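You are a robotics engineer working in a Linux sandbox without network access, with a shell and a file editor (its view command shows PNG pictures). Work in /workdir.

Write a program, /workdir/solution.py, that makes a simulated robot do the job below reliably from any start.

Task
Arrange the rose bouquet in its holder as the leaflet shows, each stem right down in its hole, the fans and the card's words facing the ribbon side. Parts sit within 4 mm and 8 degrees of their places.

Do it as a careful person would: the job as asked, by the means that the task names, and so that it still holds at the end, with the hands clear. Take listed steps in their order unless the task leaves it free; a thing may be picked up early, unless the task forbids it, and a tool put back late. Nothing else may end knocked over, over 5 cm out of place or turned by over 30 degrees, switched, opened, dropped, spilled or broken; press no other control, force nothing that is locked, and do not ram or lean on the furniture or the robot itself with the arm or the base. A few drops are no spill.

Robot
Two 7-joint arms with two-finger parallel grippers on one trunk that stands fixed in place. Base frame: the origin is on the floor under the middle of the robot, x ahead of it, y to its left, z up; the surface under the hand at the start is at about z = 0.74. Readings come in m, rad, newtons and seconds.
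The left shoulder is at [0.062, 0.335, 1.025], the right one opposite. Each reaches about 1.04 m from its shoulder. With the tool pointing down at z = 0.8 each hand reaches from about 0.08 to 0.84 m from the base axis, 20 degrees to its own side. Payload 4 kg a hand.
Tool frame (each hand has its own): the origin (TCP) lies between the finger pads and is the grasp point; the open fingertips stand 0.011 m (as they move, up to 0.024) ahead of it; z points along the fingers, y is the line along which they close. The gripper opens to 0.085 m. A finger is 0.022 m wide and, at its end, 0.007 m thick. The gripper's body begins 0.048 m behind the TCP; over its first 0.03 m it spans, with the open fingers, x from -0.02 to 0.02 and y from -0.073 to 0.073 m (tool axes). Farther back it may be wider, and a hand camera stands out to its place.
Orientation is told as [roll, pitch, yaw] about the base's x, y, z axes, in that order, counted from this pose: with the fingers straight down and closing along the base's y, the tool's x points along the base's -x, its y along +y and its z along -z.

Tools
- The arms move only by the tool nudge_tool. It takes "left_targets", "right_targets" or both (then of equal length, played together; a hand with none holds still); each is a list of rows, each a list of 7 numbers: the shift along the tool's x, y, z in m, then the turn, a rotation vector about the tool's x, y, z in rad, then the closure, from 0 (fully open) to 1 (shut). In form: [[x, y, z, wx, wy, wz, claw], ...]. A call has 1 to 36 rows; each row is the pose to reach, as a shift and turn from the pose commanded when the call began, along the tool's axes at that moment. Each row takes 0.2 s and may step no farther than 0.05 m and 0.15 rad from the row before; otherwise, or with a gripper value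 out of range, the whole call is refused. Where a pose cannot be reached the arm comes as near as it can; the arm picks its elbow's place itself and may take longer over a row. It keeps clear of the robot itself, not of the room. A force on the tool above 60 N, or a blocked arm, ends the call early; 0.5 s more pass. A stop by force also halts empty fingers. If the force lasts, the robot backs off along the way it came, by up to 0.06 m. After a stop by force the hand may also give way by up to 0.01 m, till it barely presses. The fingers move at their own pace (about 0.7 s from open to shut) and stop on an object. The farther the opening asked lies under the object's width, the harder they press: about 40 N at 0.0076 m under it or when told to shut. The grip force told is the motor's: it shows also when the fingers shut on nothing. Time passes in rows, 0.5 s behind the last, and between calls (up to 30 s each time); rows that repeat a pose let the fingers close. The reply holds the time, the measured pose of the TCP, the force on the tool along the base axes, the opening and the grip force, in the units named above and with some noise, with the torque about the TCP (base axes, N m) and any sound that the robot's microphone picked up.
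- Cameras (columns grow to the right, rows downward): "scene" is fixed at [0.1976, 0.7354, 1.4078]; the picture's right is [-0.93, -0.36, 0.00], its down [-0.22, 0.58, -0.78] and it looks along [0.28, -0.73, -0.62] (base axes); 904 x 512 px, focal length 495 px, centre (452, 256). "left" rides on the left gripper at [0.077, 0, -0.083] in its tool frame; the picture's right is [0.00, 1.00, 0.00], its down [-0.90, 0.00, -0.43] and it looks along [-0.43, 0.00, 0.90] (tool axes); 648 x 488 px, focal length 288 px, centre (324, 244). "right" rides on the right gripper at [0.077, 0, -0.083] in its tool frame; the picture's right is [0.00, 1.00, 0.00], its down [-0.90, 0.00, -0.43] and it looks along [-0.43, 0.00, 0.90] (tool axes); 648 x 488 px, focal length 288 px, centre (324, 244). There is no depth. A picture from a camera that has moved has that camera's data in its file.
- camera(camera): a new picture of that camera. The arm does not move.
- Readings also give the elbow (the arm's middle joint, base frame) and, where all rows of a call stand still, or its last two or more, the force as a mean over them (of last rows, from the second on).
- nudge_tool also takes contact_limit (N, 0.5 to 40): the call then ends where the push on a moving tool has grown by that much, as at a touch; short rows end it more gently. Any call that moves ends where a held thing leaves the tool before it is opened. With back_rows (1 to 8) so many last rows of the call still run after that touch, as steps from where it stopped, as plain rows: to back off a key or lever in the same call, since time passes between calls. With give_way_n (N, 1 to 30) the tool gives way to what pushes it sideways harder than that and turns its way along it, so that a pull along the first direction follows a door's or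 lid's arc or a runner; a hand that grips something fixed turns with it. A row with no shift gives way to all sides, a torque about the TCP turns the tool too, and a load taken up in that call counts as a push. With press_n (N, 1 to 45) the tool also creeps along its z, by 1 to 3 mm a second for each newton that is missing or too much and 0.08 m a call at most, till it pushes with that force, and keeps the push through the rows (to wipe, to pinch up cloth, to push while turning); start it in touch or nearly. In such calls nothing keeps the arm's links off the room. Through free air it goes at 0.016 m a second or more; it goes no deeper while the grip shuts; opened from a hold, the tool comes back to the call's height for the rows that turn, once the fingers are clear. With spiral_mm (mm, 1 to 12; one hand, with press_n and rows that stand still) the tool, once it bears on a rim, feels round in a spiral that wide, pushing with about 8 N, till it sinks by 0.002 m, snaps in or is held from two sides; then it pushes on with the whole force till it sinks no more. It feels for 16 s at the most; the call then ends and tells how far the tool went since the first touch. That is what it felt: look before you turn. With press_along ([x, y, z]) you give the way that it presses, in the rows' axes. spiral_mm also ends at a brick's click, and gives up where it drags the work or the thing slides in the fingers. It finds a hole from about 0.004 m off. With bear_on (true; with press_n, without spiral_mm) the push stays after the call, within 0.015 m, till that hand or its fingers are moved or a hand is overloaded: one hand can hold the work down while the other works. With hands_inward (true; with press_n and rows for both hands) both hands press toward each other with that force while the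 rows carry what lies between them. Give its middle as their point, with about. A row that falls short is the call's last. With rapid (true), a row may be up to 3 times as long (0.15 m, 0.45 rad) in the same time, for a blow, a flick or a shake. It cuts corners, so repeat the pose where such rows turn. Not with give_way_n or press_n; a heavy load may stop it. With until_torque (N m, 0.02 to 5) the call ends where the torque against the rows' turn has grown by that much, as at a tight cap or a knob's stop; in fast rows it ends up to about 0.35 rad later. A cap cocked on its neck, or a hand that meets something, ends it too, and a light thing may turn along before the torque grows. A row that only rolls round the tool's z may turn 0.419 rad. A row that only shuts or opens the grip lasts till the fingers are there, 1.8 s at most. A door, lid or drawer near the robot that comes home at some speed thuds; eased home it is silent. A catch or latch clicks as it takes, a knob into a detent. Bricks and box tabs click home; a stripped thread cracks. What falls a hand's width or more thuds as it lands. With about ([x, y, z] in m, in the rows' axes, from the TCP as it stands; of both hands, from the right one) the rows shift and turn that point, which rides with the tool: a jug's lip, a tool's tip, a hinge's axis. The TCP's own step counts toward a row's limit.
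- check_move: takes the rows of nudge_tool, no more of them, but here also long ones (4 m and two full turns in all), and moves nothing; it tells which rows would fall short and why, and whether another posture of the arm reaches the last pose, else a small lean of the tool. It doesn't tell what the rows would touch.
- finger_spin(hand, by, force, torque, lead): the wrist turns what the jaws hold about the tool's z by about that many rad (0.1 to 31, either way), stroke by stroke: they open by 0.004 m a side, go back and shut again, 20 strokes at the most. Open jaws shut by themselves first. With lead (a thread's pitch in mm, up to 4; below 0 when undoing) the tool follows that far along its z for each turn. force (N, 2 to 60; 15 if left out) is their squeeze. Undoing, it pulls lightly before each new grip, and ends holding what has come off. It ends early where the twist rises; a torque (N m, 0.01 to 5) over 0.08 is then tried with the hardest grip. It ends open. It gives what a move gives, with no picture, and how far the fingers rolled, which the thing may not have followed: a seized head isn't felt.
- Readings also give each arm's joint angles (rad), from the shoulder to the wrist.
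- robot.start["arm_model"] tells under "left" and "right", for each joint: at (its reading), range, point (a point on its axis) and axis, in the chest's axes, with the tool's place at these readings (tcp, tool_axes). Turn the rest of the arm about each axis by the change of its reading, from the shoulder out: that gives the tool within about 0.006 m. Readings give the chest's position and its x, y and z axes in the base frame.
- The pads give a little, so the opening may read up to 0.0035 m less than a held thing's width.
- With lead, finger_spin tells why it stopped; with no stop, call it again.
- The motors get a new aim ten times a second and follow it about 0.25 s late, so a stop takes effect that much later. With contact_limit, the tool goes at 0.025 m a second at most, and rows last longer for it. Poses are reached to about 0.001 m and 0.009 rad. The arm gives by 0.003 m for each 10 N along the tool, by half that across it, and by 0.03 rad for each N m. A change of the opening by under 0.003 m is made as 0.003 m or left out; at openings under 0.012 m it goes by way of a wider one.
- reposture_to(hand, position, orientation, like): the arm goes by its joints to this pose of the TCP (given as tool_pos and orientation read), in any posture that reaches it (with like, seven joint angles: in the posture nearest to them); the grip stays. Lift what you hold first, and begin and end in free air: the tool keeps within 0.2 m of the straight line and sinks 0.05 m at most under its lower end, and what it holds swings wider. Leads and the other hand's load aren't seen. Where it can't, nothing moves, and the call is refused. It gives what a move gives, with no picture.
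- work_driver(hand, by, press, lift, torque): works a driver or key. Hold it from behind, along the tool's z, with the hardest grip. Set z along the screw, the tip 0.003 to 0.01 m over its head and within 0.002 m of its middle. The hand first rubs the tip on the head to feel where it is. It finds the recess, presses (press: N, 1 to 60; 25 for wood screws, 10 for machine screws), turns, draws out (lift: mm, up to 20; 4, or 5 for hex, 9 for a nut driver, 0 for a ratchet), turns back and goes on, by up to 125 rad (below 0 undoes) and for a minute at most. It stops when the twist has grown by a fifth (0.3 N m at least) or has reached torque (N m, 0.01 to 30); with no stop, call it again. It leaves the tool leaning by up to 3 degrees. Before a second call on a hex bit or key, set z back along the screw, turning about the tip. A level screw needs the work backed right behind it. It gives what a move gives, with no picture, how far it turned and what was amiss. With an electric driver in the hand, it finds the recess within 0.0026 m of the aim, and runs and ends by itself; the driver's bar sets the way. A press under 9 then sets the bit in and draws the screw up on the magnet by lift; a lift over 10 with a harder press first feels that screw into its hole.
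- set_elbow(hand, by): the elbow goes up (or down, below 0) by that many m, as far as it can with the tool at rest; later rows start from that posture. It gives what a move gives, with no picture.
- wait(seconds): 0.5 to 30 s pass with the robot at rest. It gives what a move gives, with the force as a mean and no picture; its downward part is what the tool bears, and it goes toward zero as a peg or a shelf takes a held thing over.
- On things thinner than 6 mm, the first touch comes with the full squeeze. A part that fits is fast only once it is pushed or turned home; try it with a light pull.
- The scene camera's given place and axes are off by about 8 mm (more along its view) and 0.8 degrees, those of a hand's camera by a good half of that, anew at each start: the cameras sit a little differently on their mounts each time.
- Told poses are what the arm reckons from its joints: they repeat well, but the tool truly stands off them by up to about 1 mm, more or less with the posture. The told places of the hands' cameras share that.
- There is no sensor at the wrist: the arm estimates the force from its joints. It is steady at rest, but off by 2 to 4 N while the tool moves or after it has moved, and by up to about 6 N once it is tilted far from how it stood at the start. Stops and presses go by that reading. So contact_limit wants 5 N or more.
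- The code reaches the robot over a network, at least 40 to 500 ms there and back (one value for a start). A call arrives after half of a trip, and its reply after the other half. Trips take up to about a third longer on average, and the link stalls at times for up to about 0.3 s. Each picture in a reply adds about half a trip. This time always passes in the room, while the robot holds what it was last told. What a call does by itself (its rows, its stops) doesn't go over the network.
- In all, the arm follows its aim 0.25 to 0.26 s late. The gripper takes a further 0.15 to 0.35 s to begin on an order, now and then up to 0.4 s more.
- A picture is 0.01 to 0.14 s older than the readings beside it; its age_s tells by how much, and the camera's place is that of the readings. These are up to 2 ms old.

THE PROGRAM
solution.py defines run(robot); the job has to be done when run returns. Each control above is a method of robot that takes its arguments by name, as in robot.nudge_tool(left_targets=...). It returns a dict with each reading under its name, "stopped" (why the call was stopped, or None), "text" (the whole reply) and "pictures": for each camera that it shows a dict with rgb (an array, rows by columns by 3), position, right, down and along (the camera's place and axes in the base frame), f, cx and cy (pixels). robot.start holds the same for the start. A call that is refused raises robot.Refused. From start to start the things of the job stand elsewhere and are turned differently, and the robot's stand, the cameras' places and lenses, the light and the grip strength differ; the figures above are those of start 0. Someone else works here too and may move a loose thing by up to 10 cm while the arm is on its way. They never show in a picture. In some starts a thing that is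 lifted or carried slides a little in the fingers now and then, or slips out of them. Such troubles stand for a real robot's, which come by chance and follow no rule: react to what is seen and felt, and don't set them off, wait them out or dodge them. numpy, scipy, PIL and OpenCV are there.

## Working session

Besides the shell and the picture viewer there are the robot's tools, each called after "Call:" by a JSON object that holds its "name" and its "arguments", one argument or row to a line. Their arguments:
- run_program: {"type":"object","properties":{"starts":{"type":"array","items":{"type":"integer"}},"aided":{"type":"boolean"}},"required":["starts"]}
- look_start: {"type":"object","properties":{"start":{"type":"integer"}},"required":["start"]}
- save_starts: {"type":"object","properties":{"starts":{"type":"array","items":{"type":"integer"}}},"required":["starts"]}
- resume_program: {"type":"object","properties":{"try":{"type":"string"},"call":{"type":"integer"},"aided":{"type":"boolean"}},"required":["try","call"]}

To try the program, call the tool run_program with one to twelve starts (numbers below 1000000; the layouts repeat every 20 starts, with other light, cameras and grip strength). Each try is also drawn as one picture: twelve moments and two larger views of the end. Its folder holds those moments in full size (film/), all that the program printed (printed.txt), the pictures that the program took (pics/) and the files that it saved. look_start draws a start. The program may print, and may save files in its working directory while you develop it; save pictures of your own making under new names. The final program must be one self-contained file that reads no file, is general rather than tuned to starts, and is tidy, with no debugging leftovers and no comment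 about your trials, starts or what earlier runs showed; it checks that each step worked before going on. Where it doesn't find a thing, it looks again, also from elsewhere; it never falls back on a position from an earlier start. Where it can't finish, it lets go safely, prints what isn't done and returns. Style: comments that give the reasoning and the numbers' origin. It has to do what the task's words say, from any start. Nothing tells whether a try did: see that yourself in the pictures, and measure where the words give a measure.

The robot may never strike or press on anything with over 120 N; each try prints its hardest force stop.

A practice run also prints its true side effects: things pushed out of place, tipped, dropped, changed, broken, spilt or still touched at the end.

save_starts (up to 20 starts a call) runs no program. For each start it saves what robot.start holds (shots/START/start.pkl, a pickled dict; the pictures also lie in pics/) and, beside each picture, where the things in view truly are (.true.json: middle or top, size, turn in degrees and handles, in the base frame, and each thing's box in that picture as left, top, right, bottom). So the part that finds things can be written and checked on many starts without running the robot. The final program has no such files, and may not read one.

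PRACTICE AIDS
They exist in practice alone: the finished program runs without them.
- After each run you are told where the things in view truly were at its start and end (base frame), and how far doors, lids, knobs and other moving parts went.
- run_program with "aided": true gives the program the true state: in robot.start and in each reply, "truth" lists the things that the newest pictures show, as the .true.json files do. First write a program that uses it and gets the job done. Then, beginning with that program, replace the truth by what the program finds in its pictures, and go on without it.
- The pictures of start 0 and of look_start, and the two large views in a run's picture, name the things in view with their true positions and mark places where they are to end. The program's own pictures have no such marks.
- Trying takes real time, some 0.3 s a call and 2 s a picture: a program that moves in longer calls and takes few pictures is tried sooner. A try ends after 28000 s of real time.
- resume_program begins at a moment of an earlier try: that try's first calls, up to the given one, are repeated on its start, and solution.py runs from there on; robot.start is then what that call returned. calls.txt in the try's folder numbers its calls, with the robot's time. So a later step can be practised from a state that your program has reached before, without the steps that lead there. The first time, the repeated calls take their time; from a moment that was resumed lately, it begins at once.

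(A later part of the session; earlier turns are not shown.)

```bash
cd /workdir; sed -n 66,297p src/c_arm.py
```

```text
        self.joint_axes = unit(model["axis"] @ chest[:3, :3].T)
        self.model_tool = chest @ pose(model["tcp"], frame(model["tool_axes"][2], model["tool_axes"][0]))
        self.shoulder = self.joint_points[1]
        self.opening = self.width          # the opening that is asked of the fingers
        self.mount = np.eye(4)             # how the camera truly sits, against what is told
        self.cast = np.zeros(2, np.float32)   # and its colour cast
        self.load = None                   # the thing in the fingers
        self.grip = None                   # the way it was gripped
        self.hold = None                   # and its pose in the tool frame

    # ---- readings

    def read(self, name):
        return np.array(self.readings[f"{self.side}_{name}"], float)

    @property
    def tool(self):
        axes = Rotation.from_euler("xyz", self.read("orientation")).as_matrix() @ TOOL_AT_REST
        return pose(self.read("tool_pos"), axes)

    @property
    def angles(self):
        return self.read("joint angles")

    @property
    def width(self):
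        return float(self.read("gripper_width"))

    # ---- kinematics

    def forward(self, angles):
        """Tool poses, joint points and joint axes for rows of joint angles."""
        angles = np.atleast_2d(angles)
        turns = turn((angles - self.model_angles)[..., None] * self.joint_axes)
        axes, shift = np.tile(np.eye(3), (len(angles), 1, 1)), np.zeros((len(angles), 3))
        points, directions = np.empty((2, len(angles), 7, 3))
        for i in range(7):
            points[:, i], directions[:, i] = axes @ self.joint_points[i] + shift, axes @ self.joint_axes[i]
            axes = axes @ turns[:, i]
            shift = points[:, i] - axes @ self.joint_points[i]
        return pose(shift, axes) @ self.model_tool, points, directions

    def converge(self, goals, seeds, steps=24):
        """Joint angles near the seeds that reach the goals, and whether they do.

        The spare joint keeps the elbow up and the joints off their stops. The last joint is left
        free and wrapped afterwards, since it can be wound either way round.
        """
        angles = np.array(np.broadcast_to(seeds, (len(goals), 7)))
        low, high = self.lowest + 0.1, self.highest - 0.1
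        for step in range(steps + 1):
            tools, points, directions = self.forward(angles)
            twist = turn_vector(goals[:, :3, :3] @ tools[:, :3, :3].transpose(0, 2, 1))
            error = np.hstack([goals[:, :3, 3] - tools[:, :3, 3], 0.3 * twist])
            if step == steps:
                break
            swing = np.cross(directions, tools[:, None, :3, 3] - points)
            rates = np.concatenate([swing, 0.3 * directions], 2)
            ease = 0.5 * (np.maximum(low + 0.3 - angles, 0) - np.maximum(angles - high + 0.3, 0))
            ease[:, 2], ease[:, 6] = -0.3 * angles[:, 2], 0
            ease *= step < steps - 6
            rest = error - np.einsum("nji,nj->ni", rates, ease)
            normal = rates.transpose(0, 2, 1) @ rates + 1e-4 * np.eye(6)
            change = (rates @ np.linalg.solve(normal, rest[..., None]))[..., 0] + ease
            angles += change * np.minimum(1, 0.5 / (np.abs(change).max(1, keepdims=True) + 1e-9))
            angles[:, :6] = np.clip(angles[:, :6], low[:6], high[:6])
        angles[:, 6] = (angles[:, 6] + np.pi) % (2 * np.pi) - np.pi
        # An elbow that is all but straight leaves no reach in hand for corrections.
        sound = (np.abs(angles[:, [2, 4, 6]]) < [0.8, 2.1, 2.8]).all(1) & (angles[:, 3] > 0.4)
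        return angles, sound & (length(error) < 0.001)

    def solve(self, goals):
        """The handiest elbow-up posture for each tool pose, and whether there is one."""
        wrists = np.array([[0, 1.3], [1.3, 1.3], [-1.3, 1.3], [0, -0.8]])
        seeds = np.tile([0, 0.6, 0, 1.4, 0, 0, 0], (len(goals), len(wrists), 1))
        seeds[..., 4:6] = wrists
        way = carry(goals, -0.31 * Z) - self.shoulder
        seeds[..., 0] = np.sign(self.joint_axes[0, 2]) * np.arctan2(way[:, 1], way[:, 0])[:, None]
        angles, reached = self.converge(np.repeat(goals, len(wrists), 0), seeds.reshape(-1, 7))
        angles, reached = angles.reshape(seeds.shape), reached.reshape(seeds.shape[:2])
        best = np.argmin(np.abs(angles[..., 4]) + 1.5 * (angles[..., 5] < 0) + 100 * ~reached, 1)
        rows = np.arange(len(goals))
        return angles[rows, best], reached[rows, best]

    def link_points(self, angles):
        """Points along the middle of the upper arm's outer half and of the forearm."""
        points = self.forward(angles)[1]
        shares = np.linspace(0, 1, 7)[:, None]
        return np.concatenate([points[:, i, None] + shares * (points[:, k, None] - points[:, i, None])
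                               for i, k in ((2, 3), (3, 5))], 1)

    def skin(self):
        """Points on the hand and on what it holds, in the tool frame."""
        load = [solid.skin(0.01) for solid in self.load.solids(self.hold)] if self.load else []
        return np.vstack(HAND_SKINS + finger_skins(self.width) + load)

    def room(self, angles, solids):
        """The clearance between the solids and the arm with its load, for rows of joint angles."""
        hand = clearance(carry(self.forward(angles)[0], self.skin()), solids)
        return np.minimum(hand, clearance(self.link_points(angles), solids, 0.05 + LINK_RADIUS) - LINK_RADIUS)

    def raised(self, angles):
        """This posture and some above it: with the tool lifted straight, or with the arm leaned back."""
        tool = self.forward(angles)[0][0]
        ways = unit([Z, Z - tool[:3, 2], Z + 0.7 * unit(self.shoulder + 0.42 * X - tool[:3, 3])])
        lifted, reached = self.converge(shifted(tool, np.vstack([size * ways for size in (0.06, 0.13, 0.22)])), angles, 12)
        leaned = [angles + size * np.array([0, -1, 0, share, 0, 1 - share, 0]) for size, share in ((0.25, 0), (0.5, 0.5), (0.8, 0.6))]
        return np.vstack([angles, lifted[reached], np.clip(leaned, self.lowest + 0.1, self.highest - 0.1)])

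    def escape(self, angles, solids):
        """Postures that lead from this one out of a tight spot, each a step toward more room and rather up than down."""
        way, steps = [angles], 0.012 * sphere(30)
        while len(way) < 14 and self.room(way[-1][None], solids)[0] < AMPLE_ROOM:
            onward, reached = self.converge(shifted(self.forward(way[-1])[0], steps), way[-1], 5)
            if not reached.any():
                break
            way.append(onward[reached][np.argmax(self.room(onward[reached], solids) + 0.15 * steps[reached, 2])])
        return np.array(way)

    def route(self, goal, solids):
        """Postures that lead to the goal clear of the solids, or None.

        The way may go by a raised posture at either end, and by high ones in between, where the wrist
        is free to turn. It keeps ample room where it can, and less toward an end that has less.
        """
        way_out, way_in = self.escape(self.angles, solids), self.escape(goal, solids)[::-1]
        ends = np.array([way_out[-1], way_in[0]])
        end_points, end_rooms = self.forward(ends)[0][:, :3, 3], self.room(ends, solids) - 0.003
        middles = [], [np.r_[ends[:, 0].mean(), HIGH_POSTURE, ends[:, 6].mean()]], [np.r_[0, HIGH_POSTURE[:3], end[4:]] for end in ends]

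        @functools.cache
        def leg(first, last):
            way = np.linspace(first, last, int(np.abs(np.subtract(last, first) * JOINT_LEVERS).max() / 0.02) + 2)[1:]
            needs = (end_rooms + 0.2 * length(self.forward(way)[0][:, None, :3, 3] - end_points)).min(1)
            margin = AMPLE_ROOM
            for k in range(min(4, len(way))):
                if margin > 0.006:
                    rooms = self.room(way[k::4], solids)
                    margin = rooms[rooms < needs[k::4]].min(initial=margin)
            return way, margin

        options = [np.array([ends[0], first, *middle, last, ends[1]])
                   for first, middle, last in itertools.product(self.raised(ends[0]), middles, self.raised(ends[1]))]
        best, best_margin = None, 0.006
        for corners in sorted(options, key=lambda corners: length(np.diff(corners, axis=0) * JOINT_LEVERS).sum()):
            legs = list(itertools.pairwise(map(tuple, corners)))
            if all(leg(*pair)[1] > best_margin + 0.002 for pair in [legs[0], legs[-1]] + legs[1:-1]):
                best = np.vstack([way_out] + [leg(*pair)[0] for pair in legs] + [way_in])
                best_margin = min(leg(*pair)[1] for pair in legs)
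                if best_margin > 0.02:
                    break
        return best

    def solids(self):
        """The arm as it stands, for the other arm to keep clear of."""
        tool, points = self.tool, self.forward(self.angles)[1][0]
        parts = [solid.at(tool) for solid in HAND_SOLIDS + finger_solids(self.width)]
        parts += [Solid.rod(LINK_RADIUS, points[i], points[k]) for i, k in ((1, 3), (3, 5))]
        parts += [Solid(pose(points[i]), [LINK_RADIUS] * 3, True) for i in (3, 5)]
        return parts + (self.load.solids(tool @ self.hold) if self.load else [])

    # ---- moves

    def call(self, name, **arguments):
        """Makes a call, keeps its readings and returns why it was stopped, if it was."""
        try:
            self.readings.update(getattr(self.robot, name)(**arguments))
        except self.robot.Refused as refusal:
            raise Setback(f"the {self.side} arm refused a move: {refusal}") from refusal
        return self.readings["stopped"]

    def rows(self, tools):
        steps = inverse(self.tool) @ tools
        claw = np.full(len(steps), np.clip(1 - self.opening / FULL_OPENING, 0, 1))
        return np.column_stack([steps[:, :3, 3], turn_vector(steps[:, :3, :3]), claw]).tolist()

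    def nudge(self, tools, **options):
        return self.call("nudge_tool", **{f"{self.side}_targets": self.rows(tools)}, **options)

    def glide(self, goal, stride=ROW_SHIFT, **options):
        """Moves the tool straight to a pose near by. Returns why it was stopped, if it was."""
        step = inverse(self.tool) @ goal
        count = max(length(step[:3, 3]) / stride, length(turn_vector(step[:3, :3])) / ROW_TURN)
        count = int(min(count + 1, MOST_ROWS - 1))
        return self.nudge(between(self.tool, goal, np.minimum(np.arange(1, count + 2) / count, 1)), **options)

    def set_opening(self, opening):
        """Foam that gives under the fingers may end the call early, as if it had left them."""
        self.opening = opening
        if self.nudge(np.array([self.tool] * 3)):
            self.nudge(np.array([self.tool] * 3))

    def holds_something(self):
        """Empty fingers shut to nothing. The reading is noisy by 0.5 mm, and the card only 2 mm thick."""
        for _ in range(3):
            if self.width > 0.0012:
                return True
            self.call("wait", seconds=0.5)
        return False

    def follow(self, postures):
        """Takes the tool along the way that the joints would take it through these postures."""
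        tools = self.forward(postures)[0]
        steps = inverse(tools[:-1]) @ tools[1:]
        turns = length(turn_vector(steps[:, :3, :3]))
        effort = np.cumsum(np.r_[0, np.maximum(length(steps[:, :3, 3]) / ROW_SHIFT, turns / ROW_TURN) + 1e-9])
        marks = np.linspace(0, effort[-1], int(effort[-1] * 1.1) + 2)[1:]
        way = np.column_stack([np.interp(marks, effort, column) for column in postures.T])
        while len(way):
            tools = self.forward(way[:MOST_ROWS - 1])[0]
            # Rows are rotation vectors from the call's first pose. Far from it they step wider
            # than the tool turns, and a new call has to begin.
            rows = np.vstack([np.zeros(7), self.rows(tools)])
            fits = (length(np.diff(rows[:, 3:6], axis=0)) < 0.149) & (length(rows[1:, 3:6]) < 2.6)
            count = max(1, int(np.argmin(np.r_[fits, False])))
            check = self.robot.check_move(**{f"{self.side}_targets": self.rows(tools[:count])})
            if check.get(f"{self.side} hand would fall short"):
                stopped = self.reposture(way[count - 1])
            else:
                stopped = self.nudge(tools[list(range(count)) + [count - 1] * (count == len(way))])
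                # In rows the arm picks its own elbow; plans hold only for the posture they chose.
                if not stopped and np.abs(self.angles - way[count - 1]).max() > 0.6:
                    stopped = self.reposture(way[count - 1])
            if stopped:
                raise Surprise(f"the {self.side} arm was stopped on its way: {stopped}")
            way = way[count:]

    def reposture(self, angles):
        goal = self.forward(angles)[0][0]
        orientation = Rotation.from_matrix(goal[:3, :3] @ TOOL_AT_REST).as_euler("xyz")
        return self.call("reposture_to", hand=self.side, position=goal[:3, 3].tolist(),
                         orientation=orientation.tolist(), like=np.asarray(angles).tolist())
```

```bash
cd /workdir; sed -n 1,90p src/d_things.py; cat src/g_cell.py
```

```text
# ----------------------------------------------------------------------------------------------
# The things of the job. Their sizes were measured in close pictures from the hands' cameras.
# ----------------------------------------------------------------------------------------------

TABLE, BOARD = 0.740, 0.748          # the table's top, and that of the boards that the parts come on


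def lattice(x, y, z):
    return np.stack(np.meshgrid(x, y, z, indexing="ij"), -1).reshape(-1, 3)


def sleeve(radius, low, high, rings, around=6):
    """Points that wind round the z axis."""
    angles = np.arange(rings * around) * (2 * np.pi / around + 0.1)
    return np.column_stack([radius * np.cos(angles), radius * np.sin(angles), np.linspace(low, high, len(angles))])


def outline(corners, spacing):
    """Points along the closed line through these corners."""
    corners = np.asarray(corners, float)
    return np.vstack([np.linspace(a, b, int(length(b - a) / spacing) + 1, endpoint=False)
                      for a, b in zip(corners, np.roll(corners, -1, 0))])


@dataclass(eq=False)
class Grip:
    """A way to hold a part."""
    place: np.ndarray      # the tool's pose in the part's frame
    width: float           # the part's width there
    cost: float
    final: bool            # whether the part can be set into the holder with it

    @property
    def opening(self):
        """5 mm to spare on each side covers the error of a close look."""
        return np.clip(self.width + 0.010, 0.016, FULL_OPENING)

    @property
    def release(self):
        """Fingers that let go are centred on the part and need less room."""
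        return np.clip(self.width + 0.006, 0.013, FULL_OPENING)


def grips(height, width, slants, reaches, final, flips=(0,), cost=0.0):
    """Grips across the part's y at a point of its z. The tool comes from above, slanted about that y
    by so many degrees, and the fingertips reach so far past the point; the first reach is the best."""
    found = []
    for slant, (rank, reach), flip in itertools.product(slants, enumerate(reaches), flips):
        axes = turn(flip * Z) @ turn(slant * DEG * Y) @ TOOL_AT_REST
        place = pose(height * Z + axes[:, 2] * (reach - fingertip(width)), axes)
        found.append(Grip(place, width, cost + 0.4 * rank + final * abs(slant) / 50, final))
    return found


def stick_grips(height):
    """For the card or a fan that lies flat. The hand slants toward its top, and a corner of each pad
    goes down to the table beside the stick, at this height."""
    found = []
    for slant in both_ways(50, 60, 68):
        rise, run = np.sin(abs(slant) * DEG), np.cos(slant * DEG)
        reach = (STEM / 2 - 0.011 * run) / rise
        found += grips(height + reach * run - 0.011 * rise, STEM, [slant], [reach], False, (np.pi / 2, -np.pi / 2))
    return found


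def both_ways(*slants):
    return sorted({sign * slant for slant in slants for sign in (-1, 1)})


@dataclass(eq=False)
class Bed:
    """A way to put a part down on a spot of the table whose x points at the shoulder."""
    release: np.ndarray    # its pose when the fingers open
    rest: np.ndarray       # and when it has settled
    cost: float


@dataclass(eq=False)
class Mark:
    """Points of a thing that have a colour; with a weight below zero, points that don't have it."""
    colour: str
    weight: float
    points: np.ndarray
    flat: bool = False     # they lie on a sheet across the thing's y


@dataclass(eq=False)
class Kind:


# ----------------------------------------------------------------------------------------------
# Moving about and looking
# ----------------------------------------------------------------------------------------------

# A target is put 11 degrees beside the tool's z: in the middle of what the fingers leave free.
SIGHT = np.array([-np.sin(11 * DEG), 0, np.cos(11 * DEG)])


class Cell:
    """Both arms, and how they get about among the things on the table."""

    def __init__(self, robot):
        self.robot, self.scene = robot, Scene()
        readings = dict(robot.start)
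        self.left, self.right = Arm(robot, "left", readings), Arm(robot, "right", readings)

    def other(self, arm):
        return self.right if arm is self.left else self.left

    def resting_posture(self, arm):
        """Drawn back and swung to the arm's own side, high over the table."""
        swing = np.sign(arm.shoulder[1] * arm.joint_axes[0, 2]) * 0.35
        return np.r_[swing, HIGH_POSTURE, np.clip(arm.angles[6], -2, 2)]

    def unfold(self):
        """Brings both arms from whatever posture they start in to the elbow-up one."""
        for arm in (self.right, self.left):
            arm.glide(shifted(arm.tool, Z * max(0, 1.12 - arm.tool[2, 3])))
            arm.reposture(self.resting_posture(arm))

    def reach(self, arm, goal, make_way=True):
        """Takes the arm to a posture, if there is a way; the other arm makes way if it has to."""
        other = self.other(arm)
        way = None
        if arm.room(goal[None], other.solids())[0] > 0.03 or not make_way:
            way = arm.route(goal, self.scene.solids() + other.solids())
        if way is None and make_way and self.rest(other):
            way = arm.route(goal, self.scene.solids() + other.solids())
        if way is not None:
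            arm.follow(way)
        return way is not None

    def travel(self, arm, goal, make_way=True):
        if not self.reach(arm, goal, make_way):
            arm.glide(shifted(arm.tool, Z * np.clip(1.1 - arm.tool[2, 3], 0, 0.04)), 0.005, contact_limit=TOUCH)
            raise Setback(f"no clear way for the {arm.side} arm")

    def rest(self, arm):
        posture = self.resting_posture(arm)
        return np.abs(posture - arm.angles).max() < 0.3 or self.reach(arm, posture, make_way=False)

    def begin(self, arm, visit):
        """Takes the arm to where a visit begins. Visits are planned with the other arm out of the way."""
        self.rest(self.other(arm))
        self.travel(arm, visit.posture)

    def snap(self, arm):
        picture = self.robot.camera(camera=arm.side)["pictures"][arm.side]
        own = [solid.at(arm.tool) for solid in finger_solids(arm.width) + HAND_SOLIDS[:1]]
        own += arm.load.solids(arm.tool @ arm.hold) if arm.load else []
        return View(picture, arm, own + self.other(arm).solids())

    def viewpoint(self, arm, target, azimuth, slope, distance, solids):
        """A posture that looks at the target from about this side, slope and distance, or None.

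        The picture is best upright, with the fingers beyond the target; where the arm can't do
        that, it is rolled, and then the viewpoint is shifted.
        """
        shifts = itertools.product((0, 0.2, -0.2, 0.4), (1, 0.85, 1.2, 1.4), (0, 0.3, -0.3), np.arange(-3, 5) * np.pi / 4)
        costs, tools = [], []
        for steeper, farther, aside, roll in shifts:
            outward = heading(azimuth + aside, min(slope + steeper, 1.55))
            axes = frame(-outward, -Z) @ turn(roll * Z) @ frame(SIGHT, X).T
            tools.append(pose(target + outward * distance * farther - axes @ CAMERA_PLACE, axes))
            costs.append(4 * abs(steeper) + 3 * abs(farther - 1) + 2 * abs(aside) + 0.35 * abs(roll))
        for batch in np.array_split(np.argsort(costs), 12):
            postures, reached = arm.solve(np.array(tools)[batch])
            if reached.any():
                postures, cost = postures[reached], np.array(costs)[batch][reached]
                cost += 0.15 * np.abs(postures - arm.angles).max(1) + 100 * (arm.room(postures, solids) < 0.025)
                if cost.min() < 100:
                    return postures[np.argmin(cost)]
        return None

    def round_about(self, arm, target, slope, distance, count):
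        """Sights from all sides of the target, turned so that the least is in their way."""
        solids = [solid for solid in self.scene.solids() if solid.distance(target) > 0.01]
        facing = np.arctan2(*(arm.shoulder - target)[1::-1])
        rings = [facing + (share + np.arange(count)) * 2 * np.pi / count for share in (0, 0.5, 0.25, 0.75)]
        azimuths = min(rings, key=lambda ring: sum(any(solid.hides(target + distance * heading(azimuth, slope), target)
                                                       for solid in solids) for azimuth in ring))
        return [(target, azimuth, slope, distance) for azimuth in azimuths]

    def look(self, arm, sights):
        """Pictures from these (target, azimuth, slope, distance), in the order that winds the wrist least.
        If the arm can't get two of them, the other one helps."""
        views = []
        for looker in (arm, self.other(arm)):
            postures = [self.viewpoint(looker, *sight, self.scene.solids()) for sight in sights]
            postures = sorted((p for p in postures if p is not None), key=lambda p: p[6])
            if postures and abs(postures[-1][6] - looker.angles[6]) < abs(postures[0][6] - looker.angles[6]):
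                postures.reverse()
            views += [self.snap(looker) for posture in postures if self.reach(looker, posture)]
            if len(views) > 1:
                return views
        raise Setback("neither camera can get a look")


def overview(middle, phase=0.0):
    """Sights that cover half the table. The slanting ones tell heights; the steep ones see between
    the things, and they aim apart, without which the camera's mount could not be told from them."""
    ring = [(middle, phase + n * np.pi / 3, 57 * DEG, 0.42) for n in range(6)]
    offsets = [[0.08, 0.13, 0], [-0.08, -0.13, 0], [0.1, -0.1, 0], [-0.1, 0.1, 0]]
    return ring + [(middle + offset, phase + azimuth * DEG, 80 * DEG, 0.38) for offset, azimuth in zip(offsets, (90, 270, 180, 0))]
```

```bash
cd /workdir; cat src/h_plan.py
```

```text
# ----------------------------------------------------------------------------------------------
# Choosing the part, the arm and the grip
# ----------------------------------------------------------------------------------------------

APPROACH = 0.06       # the fingers come and go along their own line over this distance
HOVER = 0.03          # a part begins its way down this far over what stands round its place
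EASY = 1.2            # a plan of this cost is taken without a search for a better one
GROPE = 0.004         # so much lower than it is seen, the ground under a lying part may be felt for
ENTERED = 0.013       # a stem that is this deep is in its hole, and not just in the rim
SLACKS = 0, 0.004, 0.009
DETOUR = 2.5          # the cost of laying a flower down and gripping it anew


@dataclass(eq=False)
class Visit:
    """The tool's pose at a thing, with the straight ways to it and away from it."""
    tool: np.ndarray
    way_in: np.ndarray     # from that pose to where the way in begins
    way_out: np.ndarray
    posture: np.ndarray    # where the way in begins
    opening: float
    cost: float


@dataclass(eq=False)
class Plan:
    arm: Arm
    part: Thing
    grip: Grip
    pick: Visit
    slot: Slot             # None if the part is only to be laid down where it can be gripped better
    cost: float


def cheapest(plans):
    return min(filter(None, plans), key=lambda plan: plan.cost, default=None)


def skin_gaps(skins, tools, solids, enough):
    return np.min([clearance(carry(tools, skin), solids, enough) for skin in skins], 0)


def assess(arm, tools, way_in, way_out, opening, solids):
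    """What it costs to visit each of these poses, and the postures to begin with. Poses that are out
    of reach, or that leave too little room, cost infinitely much."""
    costs, postures = np.zeros(len(tools)), np.zeros((len(tools), 7))
    ways = [np.broadcast_to(way, (len(tools), 3)) for way in (way_in, way_out)]
    wrists = carry(tools, -0.31 * Z)
    chosen = np.flatnonzero((tools[:, 2, 2] < -0.15) & (length(wrists - arm.shoulder) < 0.74))
    near = [solid for solid in solids if len(chosen) and solid.distance(tools[chosen, :3, 3]).min() < 0.42]
    # The fingers need 1 mm and would like 6; the hand, farther from what was looked at, 5 and 15.
    for skins, least, ample in ((finger_skins(opening), 0.001, 0.006), (HAND_SKINS, 0.005, 0.015)):
        gaps = np.full(len(tools), ample)
        for shift in [0 * ways[0]] + [share * way for way in ways for share in (0.15, 0.4, 0.7, 1)]:
            if len(chosen):
                gaps[chosen] = np.minimum(gaps[chosen], skin_gaps(skins, shifted(tools, shift)[chosen], near, ample))
                chosen = chosen[gaps[chosen] > least]
        costs += 1.5 * ((ample - gaps) / (ample - least)) ** 2
    if len(chosen):
        postures[chosen], reached = arm.solve(shifted(tools, ways[0])[chosen])
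        chosen = chosen[reached]
    angles = postures.copy()
    for shift in (0 * ways[0], ways[1]):
        if len(chosen):
            ends, reached = arm.converge(shifted(tools, shift)[chosen], angles[chosen], 10)
            room = clearance(arm.link_points(ends), solids, 0.1) - LINK_RADIUS
            sound = reached & (room > 0.01) & (np.abs(ends - angles[chosen]).max(1) < 0.7)
            angles[chosen] = ends
            # A wrist that is nearly straight, or an elbow, makes the joints race in a straight move.
            costs[chosen] += ramp(np.abs(ends[:, 5]), 0.5, 0.15) + 0.3 * ramp(ends[:, 3], 0.7, 0.4)
            chosen = chosen[sound]
    costs += 0.1 * np.abs(postures[:, 4]) + 0.03 * np.abs(postures[:, 6]) + 0.5 * (postures[:, 5] < 0)
    return np.where(np.isin(np.arange(len(tools)), chosen), costs, np.inf), postures


def best_visits(arm, grips, tools, way_in, way_out, openings, solids, surcharge=0.0):
    """The best visit with each grip, of its row of tool poses. A way of None leads along the fingers."""
    visits = {}
    ways = [-APPROACH * tools[..., :3, 2] if way is None else np.broadcast_to(way, tools.shape[:2] + (3,))
            for way in (way_in, way_out)]
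    for opening in sorted(set(openings)):
        rows = np.flatnonzero(np.equal(openings, opening))
        costs, postures = assess(arm, tools[rows].reshape(-1, 4, 4), *(way[rows].reshape(-1, 3) for way in ways), opening, solids)
        costs = costs.reshape(len(rows), -1) + np.broadcast_to(surcharge, tools.shape[:2])[rows]
        for row, cost, posture in zip(rows, costs, postures.reshape(len(rows), -1, 7)):
            best = np.argmin(cost)
            if np.isfinite(cost[best]):
                visits[grips[row]] = Visit(tools[row, best], ways[0][row, best], ways[1][row, best], posture[best], opening, cost[best])
    return visits


def way_up(part, firm, yielding):
    """The shift that takes the part out from among its neighbours, and a cost for brushing them. From
    under something it is drawn out along its own length."""
    if part.standing or part.kind in STRIPS:
        return 0.07 * Z, 0.0
    shifts = 0.07 * unit([Z + lean * heading(azimuth) for lean in (0, 0.5, 1) for azimuth in np.arange(8) * np.pi / 4])
    shifts = np.vstack([shifts, np.outer([-0.1, 0.1], unit(part.axis * [1, 1, 0])) + 0.015 * Z])
    skin = np.vstack([solid.skin(0.006) for solid in part.solids()])
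    points = skin + shifts[:, None, None] * np.linspace(0.15, 1, 12)[:, None, None]
    firm = [solid.grown(0.004) for solid in firm if solid.distance(skin).min() > -0.004 and solid.skin(1)[:, 2].max() > BOARD + 0.03]
    onward = points[:, -1:] + np.outer(np.linspace(0, 0.1, 12), Z)[:, None]
    costs = (100 * (0.003 - clearance(points, yielding, 0.003)).mean(1) + 4 * length(shifts[:, :2])
             - 500 * (clearance(points, firm, 0) + clearance(onward, firm, 0)).mean(1))
    return shifts[np.argmin(costs)], costs.min()


class Planner:
    def __init__(self, cell):
        self.cell, self.scene = cell, cell.scene
        self.failures = []     # tool poses at which a pick came to nothing
        self.slack = 0.0       # by how much the hand may nudge other parts aside; the other margins shrink with it

    def obstacles(self, part=None):
        """The solids round a part: the firm ones, and those that yield, since they lie loose or have play in their holes."""
        others = [other for other in self.scene.parts() if other is not part and other.kind not in STRIPS]
        return self.scene.solids(part, *others), [solid.grown(-self.slack) for other in others for solid in other.solids()]

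    def picks(self, arm, part, grips):
        firm, yielding = self.obstacles(part)
        lift, brush = way_up(part, firm, yielding)
        if not part.standing and part.kind not in STRIPS:
            # The fingers may go down until they feel what the part lies on, which may not be known.
            firm = [solid.at(pose(-GROPE * Z)) if solid.skin(1)[:, 2].max() < BOARD + 0.001 else solid for solid in firm]
            lowest = min(solid.skin(0.01)[:, 2].min() for solid in part.solids())
            firm.append(Solid.rod(0.03, [*part.middle[:2], TABLE - 0.01], [*part.middle[:2], lowest - GROPE]))
            firm = [solid.grown(-self.slack / 3) if solid.skin(1)[:, 2].max() > BOARD else solid for solid in firm]
        solids = firm + yielding
        tools = part.place @ spun(np.array(part.kind.turns)) @ np.array([grip.place for grip in grips])[:, None]
        surcharge = np.full(tools.shape[:2], brush)
        for failure in self.failures:
            alike = np.einsum("...ij,ij->...", tools[..., :3, 1:3], failure[:3, 1:3]) / 2
            surcharge += ramp(alike, 0.85, 1) * (length(tools[..., :3, 3] - failure[:3, 3]) < 0.015)
        return best_visits(arm, grips, tools, None, lift, [grip.opening - 0.4 * self.slack for grip in grips], solids, surcharge)

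    def seats(self, arm, slot, grips, holds):
        """Visits to a slot, for the part held in these ways."""
        goal, solids = self.scene.goal(slot), sum(self.obstacles(), [])
        turns = np.arange(12) * np.pi / 6 if slot.in_rack else np.array(slot.kind.turns)
        tools = goal @ spun(turns) @ inverse(np.array(holds))[:, None]
        surcharge = 0.0
        if slot.depth:        # a stem that is held low down is let go before it is home
            fingers = carry(tools, lattice([-0.011, 0.011], 0, fingertip(0)))[..., 2].min(-1)
            early = np.maximum(goal[2, 3] + slot.depth + 0.004 - fingers, 0)
            tools, surcharge = shifted(tools, early[..., None] * Z), np.where(early < slot.depth - ENTERED - 0.002, 0, np.inf)
        lowest = goal[2, 3] - (0 if slot.depth else slot.kind.size)
        tops = [part.place[2, 3] + part.kind.size for part in self.scene.parts()
                if part.kind in ROSES and part.standing and length(part.middle - goal[:3, 3]) < 0.2]
        rise = max(tops + [TABLE + 0.075, lowest + slot.depth]) + HOVER - lowest
        return best_visits(arm, grips, tools, rise * Z, None, [grip.release for grip in grips], solids, surcharge)

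    def seat(self, arm, slot):
        """The visit to a slot with the load as it is held, or None."""
        for self.slack in SLACKS:
            visit = self.seats(arm, slot, [arm.grip], [arm.hold]).get(arm.grip)
            if visit:
                break
        self.slack = 0.0
        return visit

    def nearer_first(self, point, arms=None):
        return sorted(arms or (self.cell.left, self.cell.right), key=lambda arm: length(arm.shoulder - point))

    def plans(self, parts, slots, arms=None):
        """For each of the parts the best way to take it straight to one of the slots, or None."""
        seats = {}
        for part in parts:
            options = []
            for arm in self.nearer_first(part.middle, arms) if slots else ():
                grips = [grip for grip in part.kind.grips if grip.final or slots[0].in_rack]
                picks = self.picks(arm, part, grips)
                for slot in [slot for slot in slots if picks and slot.kind is part.kind]:
                    if (arm, slot) not in seats:
                        seats[arm, slot] = self.seats(arm, slot, grips, [inverse(grip.place) for grip in grips])
                    # A row is best filled from its middle, so that one side is always free.
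                    options += [Plan(arm, part, grip, picks[grip], slot, grip.cost + picks[grip].cost + seat.cost + 5 * abs(slot.mouth[0]))
                                for grip, seat in seats[arm, slot].items() if grip in picks]
                if options and cheapest(options).cost < EASY:
                    break
            yield cheapest(options)

    def direct(self, parts, slots, arms=None):
        """The best of these plans, or None."""
        best = None
        for plan in self.plans(parts, slots, arms):
            best = cheapest([best, plan])
            if best and best.cost < EASY:
                break
        return best

    def beds(self, arm, kind, grip, hold, near):
        """Visits that put a part down on the open table, each with the pose that it then lies in."""
        table, holder = self.scene.table, self.scene.holder
        spots = carry(table.place, lattice(np.arange(0.11, 0.6, 0.03), np.arange(0.16, 1.4, 0.03), 0))
        things = self.scene.solids(table) + table.solids()[1:] + [Solid.rod(0.17, *carry(holder.place, np.outer([0, 0.1], Z)))]
        rooms = clearance(spots[:, None] + 0.06 * Z, things, 0.15)
        costs = length(spots - near) + 2 * np.abs(length((spots - arm.shoulder)[:, :2]) - 0.5) - 8 * rooms
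        solids, skins = self.scene.solids(), [solid.skin(0.02) for solid in kind.solids]
        for _ in range(5):
            spot = spots[np.argmin(costs)]
            costs[length(spots - spot) < 0.08] = np.inf
            place = pose(spot) @ spun(np.arctan2(*(arm.shoulder - spot)[1::-1]))
            releases, rests = (place @ np.array([getattr(bed, name) for bed in kind.beds]) for name in ("release", "rest"))
            gaps = skin_gaps(skins, rests, things, 0.04)
            surcharge = [bed.cost for bed in kind.beds] + np.where(gaps > 0.01, 2 * ramp(gaps, 0.04, 0.01), np.inf)
            tools = shifted(releases[:, None] @ spun(np.array(kind.turns)) @ inverse(hold), 0.002 * Z)
            visits = best_visits(arm, range(len(tools)), tools, 0.05 * Z, None, [grip.release] * len(tools), solids, surcharge[:, None])
            for number in sorted(visits, key=lambda number: visits[number].cost)[:3]:
                yield visits[number], Thing(kind, rests[number])

    def bed(self, arm, near):
        """The best of these for the load: one from which it can go straight to its slot."""
        best = np.inf, None, None
        for visit, part in self.beds(arm, arm.load.kind, arm.grip, arm.hold, near):
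            onward = self.direct([part], self.scene.next_slots(part.kind))
            best = min(best, (visit.cost + (onward.cost if onward else 10), visit, part), key=lambda option: option[0])
            if best[0] < DETOUR + 1:
                break
        return best[1:]

    def parking(self, part):
        """The holes of the rack in which a part could be stood, to be gripped anew. For a flower they must lead on."""
        holes = self.scene.parking(part) if part.kind.bare else []
        if part.kind in SHEETS:
            return holes
        onward = self.plans([Thing(part.kind, self.scene.goal(hole), standing=True) for hole in holes], self.scene.next_slots(part.kind))
        return [hole for hole, plan in zip(holes, onward) if plan and plan.cost < DETOUR + 1]

    def laying(self, part, arms):
        """The best way to lay a part on the open table, or None."""
        plans = [Plan(arm, part, grip, pick, None, grip.cost + pick.cost + 2 * rank)
                 for rank, arm in enumerate(self.nearer_first(part.middle - 0.1 * Y, arms))
                 for grip, pick in self.picks(arm, part, part.kind.grips).items()]
        best = None
        # A flower that is held from its top can't be laid flat.
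        for plan in sorted(plans, key=lambda plan: plan.cost + 2 * (part.kind not in STRIPS and abs(plan.grip.place[2, 2]) > 0.8))[:8]:
            if not best or plan.cost < best.cost - 0.5:
                visit, _ = next(self.beds(plan.arm, part.kind, plan.grip, inverse(plan.grip.place), part.middle), (None, None))
                if visit and (not best or plan.cost + visit.cost < best.cost):
                    best = replace(plan, cost=plan.cost + visit.cost)
        return best

    def detour(self, part, arms):
        """The best way to move a part to where it can be gripped better, or is out of the way; or None.
        The rack is for what stands already, can't be laid down, or has been laid down to no avail."""
        plan = None if part.kind in SHEETS else self.laying(part, arms)
        if part.laid or part.standing or not plan:
            plan = plan and replace(plan, cost=plan.cost + DETOUR * part.laid + part.standing)
            plan = cheapest([plan, self.direct([part], self.parking(part), arms)])
        return plan and replace(plan, cost=plan.cost + DETOUR * (1 + part.laid))

    def choose(self, parts, slots, arms=None):
        """The next move toward filling one of the slots with one of the parts, or None."""
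        def gap(other):
            return clearance(np.vstack([solid.skin(0.02) for part in parts for solid in part.solids()])[None], other.solids(), 1)[0]

        plan = None
        for self.slack in SLACKS if parts else ():
            plan = self.direct(sorted(parts, key=lambda part: not part.standing), slots, arms)
            if not plan or plan.cost > DETOUR + 1:
                plan = cheapest([plan] + [self.detour(part, arms) for part in parts])
            if not plan:
                # None of them can be gripped, so what is nearest to them is taken away.
                others = [other for other in self.scene.loose if other not in parts and other.laid < 2 and gap(other) < 0.08]
                plan = next(filter(None, (self.detour(other, arms) for other in sorted(others, key=gap))), None)
            if plan:
                break
        self.slack = 0.0
        return plan

    def station(self, arm, watcher, raised):
        """Where to show the load to the other hand's camera, with nothing between them: four tool poses
        a quarter turn apart, the posture for the first of them, and the watcher's posture."""
        kind, side, solids = arm.load.kind, np.sign(arm.shoulder[1]), self.scene.solids()
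        load = np.vstack([solid.skin(0.02) for solid in arm.load.solids(arm.hold)])
        swept = [Solid.rod(length(load[:, :2]).max() + 0.02, 0, load[:, 2].max()), Solid.rod(0.09, -0.08, 0.02), Solid.rod(0.125, -0.17, -0.08)]
        swept_skin = np.vstack([solid.skin(0.03) for solid in swept])
        # Well in from the table's edge, which a part that slips out should not roll over.
        ahead = max(self.scene.table.place[0, 3] + 0.13, 0.38) + np.arange(0, 0.13, 0.04)
        raised += 0.06 * (kind is FAN)      # its pale stick must not be seen against the table
        heights = TABLE + 0.13 + raised + load[:, 2].max() + np.arange(0, 0.16, 0.025)
        spots = pose(lattice(ahead, side * np.arange(0.1, 0.45, 0.05), heights), TOOL_AT_REST)
        spots = spots[clearance(carry(spots, swept_skin), solids, 0.03) > 0.02]
        costs = 3 * spots[:, 2, 3] + length(spots[:, :2, 3] - [0.46, 0.22 * side])
        for spot in spots[np.argsort(costs)[::9][:20]]:
            tip, target = (carry(spot, carry(arm.hold, along * Z)[2] * Z) for along in (0, min(kind.bare / 2, 0.04)))
            azimuth = np.arctan2(*(watcher.shoulder + 0.2 * X - target)[1::-1])
            blocked = solids + [solid.at(spot) for solid in swept + HAND_SOLIDS[-1:]]
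            lookout = self.cell.viewpoint(watcher, target, azimuth, 2 * DEG, 0.25, blocked)
            if lookout is None:
                continue
            # Seen end on, a slanting stem would hide behind its head: it is shown at 45 degrees to the sight line.
            eye = carry(watcher.forward(lookout)[0][0], CAMERA_PLACE)
            sight = unit((eye - target) * [1, 1, 0])
            wide = length(arm.hold[:2, 3]) + 0.03
            stems = tip + lattice(np.linspace(-wide, wide, 7), 0, [-0.015, 0.01, 0.04]) @ frame(Z, np.cross(Z, sight)).T
            if any(solid.grown(0.005).hides(eye, stems).any() for solid in solids):
                continue
            places = shifted(spot, np.outer([-0.024, -0.008, 0.008, 0.024], np.cross(Z, sight)))
            postures = arm.converge(places, self.cell.resting_posture(arm), 30)[0]
            postures[:, 6] = np.sign(arm.angles[6] or 1) * np.array([3, 1, -1, -3]) * np.pi / 4
            facing = arm.forward(postures[0])[0][0, :3, 0]
            offset = np.arctan2(np.cross(sight, facing)[2], sight @ facing) % (np.pi / 2) - np.pi / 4
            postures[:, 6] += np.clip(offset, -0.4, 0.4) * -np.sign(arm.forward(postures[0])[2][0, 6, 2])
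            tools = arm.forward(postures)[0]
            if (length(tools[:, :3, 3] - places[:, :3, 3]) < 0.002).all():
                return tools, postures[0], lookout
        raise Setback(f"no place to look at the {kind.name} in the hand")
```

```bash
cd /workdir; cat src/i_hands.py src/j_job.py
```

```text
# ----------------------------------------------------------------------------------------------
# Handling one part
# ----------------------------------------------------------------------------------------------

HOME = 0.005           # a part that is stopped this near the bottom has reached it
BEYOND = 0.008         # one that ends this far past the bottom has missed its place
GIVE = 0.012           # the arm and the pads give by so much before a touch is felt
CREEP = 0.0012         # per row: a stop comes 0.25 s late, and each further mm pushes with 3 N more


def ring(radius, count):
    return [radius * heading(2 * np.pi * n / count) for n in range(count)]


class Hands:
    def __init__(self, cell, planner):
        self.cell, self.scene, self.planner = cell, cell.scene, planner

    def check_load(self, arm):
        if not arm.holds_something():
            raise Surprise(f"the {arm.load.kind.name} is no longer in the {arm.side} hand")

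    def feel(self, arm, goal, last=0.012):
        """Goes straight to a pose, slowly over the last stretch, and stops at a touch. Returns how far short it ends."""
        way = arm.tool[:3, 3] - goal[:3, 3]
        stopped = length(way) > last + 0.002 and arm.glide(shifted(goal, last * unit(way)), 0.004, contact_limit=TOUCH)
        stopped = stopped or arm.glide(goal, 1.5 * CREEP, contact_limit=TOUCH)
        return length(arm.tool[:3, 3] - goal[:3, 3]) if stopped else 0.0

    def pick(self, plan):
        arm, part, grip, visit = plan.arm, plan.part, plan.grip, plan.pick
        arm.set_opening(visit.opening)
        self.cell.begin(arm, visit)
        arm.glide(shifted(visit.tool, visit.way_in))
        present = self.scene.still_there(part, self.cell.snap(arm))
        part.score = 0         # whatever happens from here on may shift it
        if not present:
            raise Setback(f"the {part.kind.name} is no longer where it was seen")
        short, fault = self.feel(arm, visit.tool), "the fingers met something on their way to"
        if short < GROPE + 0.001:
            arm.glide(shifted(arm.tool, unit(visit.way_in) * 0.001 * (short > 0)))
            arm.set_opening(0)
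            # Foam gives by half, and so do the leaves of a sprig.
            held = arm.holds_something() and 0.35 * grip.width < arm.width < grip.width + 0.004
            fault = None if held else f"the fingers shut to {arm.width * 1000:.0f} mm on"
        if fault:
            arm.set_opening(visit.opening)
            arm.glide(shifted(arm.tool, visit.way_in), 0.01)
            self.planner.failures.append(visit.tool)
            raise Setback(f"{fault} the {part.kind.name}")
        self.scene.loose.remove(part)
        arm.load, arm.grip, arm.hold = part, grip, inverse(grip.place)
        arm.glide(shifted(arm.tool, visit.way_out), 0.005)
        self.check_load(arm)

    def gauge_strip(self, arm):
        view = self.cell.snap(arm)
        view.told = inverse(arm.tool) @ view.told
        found = find_held_strip(view, arm.load.kind, inverse(arm.grip.place))
        if not found.certain:
            raise Setback(f"the holes of the {arm.load.kind.name} are not to be seen in the hand")
        arm.hold = found.place

    def gauge_stem(self, arm, raised):
        """Measures how the stem sits in the fingers.

        The other hand's camera stands still while the wrist spins in quarter turns, so its own error
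        cancels. The hand steps aside each time: the stem is what differs between the pictures.
        """
        kind, watcher = arm.load.kind, self.cell.other(arm)
        tools, posture, lookout = self.planner.station(arm, watcher, raised)
        self.cell.travel(arm, posture)
        self.cell.travel(watcher, lookout, make_way=False)
        views = []
        for tool in tools:
            arm.glide(tool)
            self.check_load(arm)
            view = self.cell.snap(watcher)
            view.told = inverse(arm.tool) @ view.told
            views.append(view)
        contrast = 0.27 if kind is FAN else 0.45      # a fan's stick is of pale wood
        found = Survey(views, change_evidence(views, contrast)).find_held(kind, arm.hold, arm.grip)
        if not found.certain:
            raise Setback(f"the stem of the {kind.name} is not to be seen in the hand")
        arm.hold = found.place

    def let_go(self, arm, visit):
        part, arm.load = arm.load, None
        arm.set_opening(visit.opening)
        arm.glide(shifted(arm.tool, visit.way_out), 0.006)
        return part

    def slid(self, arm, before):
        """Whether the top of the load has moved in the fingers since this picture of its own hand."""
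        after = self.cell.snap(arm)
        fingers = [solid.at(arm.tool) for solid in finger_solids(arm.width)]
        return likeness(before, after, cover(after, arm.load.solids(arm.tool @ arm.hold)[-1:], 0) & ~cover(after, fingers, 8)) < 0.45

    def sink(self, arm, slot, down, early):
        """Lowers the load from just over its slot until the bottom is felt, or to so far short of it. Returns how
        far short it is held up, or minus infinity if it is not where it is thought to be.

        A flower that is held by its head or leaves may slide in the fingers before a touch is felt. If a picture
        shows that on the first stretch, the stem is on the rim; if only later, it has reached the bottom.
        """
        def lower(height, stride, limit):
            return arm.glide(shifted(down, height * Z), stride, contact_limit=limit)

        before, lowest = slot.depth and arm.grip.width > STEM and self.cell.snap(arm), early or -BEYOND - GIVE
        touched = lower((slot.depth or STRIP_DEPTHS[slot.kind]) - ENTERED - 0.002, CREEP, TOUCH)
        if before and self.slid(arm, before):
            return -np.inf
        touched = touched or lower(lowest, 1.5 * CREEP, TOUCH + 1)
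        if touched and early + HOME < (arm.tool - down)[2, 3] < slot.depth - ENTERED:      # it rubs in its hole
            touched = lower(lowest, CREEP, 2 * TOUCH)
        self.check_load(arm)
        short = (arm.tool - down)[2, 3]
        if early or touched and short > -BEYOND:
            return short
        return 0.0 if before and self.slid(arm, before) else -np.inf

    def seat(self, arm, slot, visit):
        """Sets the load into its slot. Where it meets the rim, it is lifted and tried a little aside:
        sliding it over the foam would turn it in the fingers."""
        base = self.scene.base(slot)
        self.cell.begin(arm, visit)
        self.check_load(arm)
        if self.scene.follow(Survey([self.cell.snap(arm)]), base):
            raise Setback(f"the {base.kind.name} is no longer where it was seen")
        planned = visit.tool @ arm.hold
        place = pose(self.scene.goal(slot)[:3, 3], planned[:3, :3])
        early = round((planned - place)[2, 3], 3)
        over = ((slot.depth or STRIP_DEPTHS[slot.kind]) + 0.007) * Z
        for number, aside in enumerate([0 * Z] + (ring(0.0025, 6) + ring(0.0045, 5) if slot.depth else ring(0.0015, 4))):
            if not slot.depth:
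                self.gauge_strip(arm)
            down = shifted(place @ inverse(arm.hold), aside)
            if not number and self.feel(arm, shifted(down, over), 0) > 0.005:
                break
            arm.glide(shifted(down, over))
            short = self.sink(arm, slot, down, early)
            # A stem that is well in its hole is let go: pulled out again, it could lift the foam with it.
            if -BEYOND < short < max(HOME, slot.depth - ENTERED):
                arm.glide(shifted(arm.tool, 0.001 * Z))
                return replace(self.let_go(arm, visit), place=place, standing=True, score=1.0)
            arm.glide(shifted(arm.tool, (over - (arm.tool - down)[:3, 3]) * Z), 0.004)
            if short < 0:
                break
        arm.glide(shifted(visit.tool, visit.way_in), 0.005)
        raise Setback(f"the {slot.name} did not go down")

    def lay_down(self, arm, near):
        visit, lying = self.planner.bed(arm, near)
        if not visit:
            raise Setback(f"no place to lay the {arm.load.kind.name} down")
        self.cell.begin(arm, visit)
        self.check_load(arm)
        self.feel(arm, shifted(visit.tool, -0.002 * Z), 0.02)
        return replace(lying, laid=self.let_go(arm, visit).laid)


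# ----------------------------------------------------------------------------------------------
# The job
# ----------------------------------------------------------------------------------------------

MOST_STEPS = 160       # the job takes 36 if each part can go straight to its slot
MOST_SETBACKS = 40
MOST_ATTEMPTS = 4      # at a slot, with one grip
FAULTS = Setback, LookupError, ValueError, cv2.error      # the last three from a fit that has nothing to go by
# Where the right and the left camera aim in a survey: first at the middles of the table's halves,
# then, while something is missing, toward its near, far and left parts.
SURVEY_AIMS = [[(0.49, -0.28), (0.46, 0.24)], [(0.40, -0.12), (0.44, 0.46)], [(0.58, -0.36), (0.56, 0.10)]]


@dataclass
class Errand:
    """What is to become of the part in the hand."""
    slot: Slot
    origin: np.ndarray
    attempts: int = 0


class Job:
    def __init__(self, robot):
        self.cell = Cell(robot)
        self.scene, self.planner = self.cell.scene, Planner(self.cell)
        self.hands = Hands(self.cell, self.planner)
        self.arms = self.cell.right, self.cell.left
        self.surveys = 0
        self.survey_due = True
        self.errand = None
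        self.measured = None       # the arm that has measured the holder or the rack since it was last touched, and which

    def loaded(self):
        return next((arm for arm in self.arms if arm.load), None)

    def survey_table(self):
        """Pictures of the whole table, from other sides each time, until all parts are accounted for."""
        for aims in SURVEY_AIMS:
            views, phase = [], 0.2 + 0.4 * self.surveys
            self.surveys += 1
            for arm, aim in zip(self.arms, aims):
                views += self.cell.look(arm, overview(np.r_[aim, TABLE + 0.04], phase))
                if not self.scene.holder:
                    calibrate(arm, [view for view in views if view.arm is arm])
                    balance(arm, [view for view in views if view.arm is arm])
            self.scene.find_furniture(views)
            self.scene.take_stock(self.scene.survey(views), list(self.scene.loose))
            if not self.scene.missing():
                break
        self.survey_due, self.measured = False, None

    def inspect(self, arm, slot, slope=73 * DEG, count=3):
        """Measures a slot with the camera of the arm that will fill it, and checks what is in the holder."""
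        base = self.scene.base(slot)
        for _ in range(3):
            target = carry(base.place, slot.mouth * (1 if slot.in_rack else [0.6, 0.5, 1]))
            survey = Survey(self.cell.look(arm, self.cell.round_about(arm, target, slope, 0.24, count)))
            if not self.scene.follow(survey, base):
                break
        self.measured = arm, base
        if slot.in_rack:
            self.scene.put(base, survey.by_empty_holes(base.place))
            return
        seen = self.scene.measure_holes(survey)
        for filled in self.scene.slots:
            if filled.part and self.scene.check_slot(survey, filled, seen) is False:
                self.scene.loose.append(replace(filled.part, score=0))
                filled.part = None
                raise Surprise(f"the {filled.name} is not to be seen in its place")

    def look_closely(self, arm, part):
        """Returns the parts that this look has found, or found again."""
        count, slope = (3, 62 * DEG) if part.standing else (4, 60 * DEG)
        target = part.middle if part.standing else carry(part.place, part.kind.middle * 0.7)
        views = self.cell.look(arm, self.cell.round_about(arm, target, slope, 0.25, count))
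        survey = self.scene.survey(views)
        if length(self.scene.rack.middle - target) < 0.2:
            self.scene.follow(survey, self.scene.rack)
        near = [other for other in self.scene.loose if length(other.middle - part.middle) < 0.12]
        self.scene.take_stock(survey, near, {other.kind for other in near})
        return [other for other in self.scene.loose if other.certain and length(other.middle - part.middle) < 0.12]

    def next_plan(self):
        """A plan whose part, and whose slot, the acting arm has just seen for itself; None if all slots are filled."""
        seen, plan = {}, None
        for _ in range(10):
            slots = self.scene.next_slots()
            if not slots:
                return None
            parts = [part for part in self.scene.loose if any(slot.kind is part.kind for slot in slots)]
            doubted = next((part for part in parts if not part.certain and part not in seen), None)
            if doubted:
                arm = self.planner.nearer_first(doubted.middle)[0]
                seen |= {doubted: None} | dict.fromkeys(self.look_closely(arm, doubted), arm)
                continue
            parts = [part for part in parts if part.certain]
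            # The arm that has looked keeps the task, unless its look has shown that to be much harder.
            again = plan and self.planner.choose([part for part in parts if seen.get(part) is plan.arm] or parts, slots, [plan.arm])
            plan = again if again and again.cost < plan.cost + 1.5 else self.planner.choose(parts, slots)
            if not plan:
                raise Surprise(f"no part for the {slots[0].name} " + ("can be gripped" if parts else "is to be seen"))
            if plan.slot and self.measured != (plan.arm, self.scene.base(plan.slot)):
                self.inspect(plan.arm, plan.slot)
            elif seen.get(plan.part) is plan.arm:
                return plan
            seen |= dict.fromkeys(self.look_closely(plan.arm, plan.part), plan.arm)
        raise Surprise("the parts don't look the same from one look to the next")

    def take_next(self):
        plan = self.next_plan()
        if plan:
            self.errand = Errand(plan.slot, plan.part.middle)
            self.hands.pick(plan)

    def deliver(self, arm):
        """Brings the load to its slot. If that keeps failing it is put aside, to be gripped anew."""
        errand = self.errand
        self.hands.check_load(arm)
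        if errand.slot and errand.attempts >= MOST_ATTEMPTS:
            holes = [] if errand.slot.in_rack else self.planner.parking(arm.load)
            errand.slot, errand.attempts = next((hole for hole in holes if self.planner.seat(arm, hole)), None), 0
        errand.attempts += 1
        slot = errand.slot
        if not slot:
            part = self.hands.lay_down(arm, errand.origin)
        else:
            if self.measured != (arm, self.scene.base(slot)):
                self.inspect(arm, slot)
            if not slot.depth:
                self.hands.gauge_strip(arm)
            elif arm.grip.final or arm.grip.width > STEM:
                self.hands.gauge_stem(arm, 0.04 * (errand.attempts - 1))
            visit = self.planner.seat(arm, slot)
            if not visit:
                errand.attempts = MOST_ATTEMPTS
                raise Setback(f"the {slot.name} can't be set in as it is held")
            self.measured = None
            part = self.hands.seat(arm, slot, visit)
        if slot in self.scene.slots:
            slot.part = part
        else:
            self.scene.loose.append(replace(part, laid=part.laid + 1))

    def step(self):
        """Does the next thing that is due. Returns False once a last look has found all parts in their slots."""
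        if self.loaded():
            self.deliver(self.loaded())
        elif self.survey_due:
            if not self.surveys:
                self.cell.unfold()
            self.survey_table()
        elif self.scene.open_slots():
            self.take_next()
        else:
            self.inspect(self.planner.nearer_first(self.scene.holder.middle)[0], self.scene.slots[1], 58 * DEG, 4)
            return False
        return True

    def take_note(self, fault):
        print(f"Setback: {fault}")
        self.survey_due |= type(fault) is not Setback
        if self.loaded() and not self.loaded().holds_something():
            self.loaded().load, self.survey_due = None, True

    def finish(self):
        """Puts down what is still held, draws both arms back and tells what is left."""
        for arm in self.arms:
            try:
                if arm.load:
                    self.scene.loose.append(self.hands.lay_down(arm, self.errand.origin))
                self.cell.rest(arm)
            except FAULTS as fault:
                self.take_note(fault)
        for slot in self.scene.open_slots():
            print(f"Not done: the {slot.name}")

    def do(self):
        setbacks = 0
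        for _ in range(MOST_STEPS):
            try:
                if setbacks >= MOST_SETBACKS or not self.step():
                    break
            except FAULTS as fault:
                setbacks += 1
                self.take_note(fault)
        self.finish()


def run(robot):
    Job(robot).do()
```

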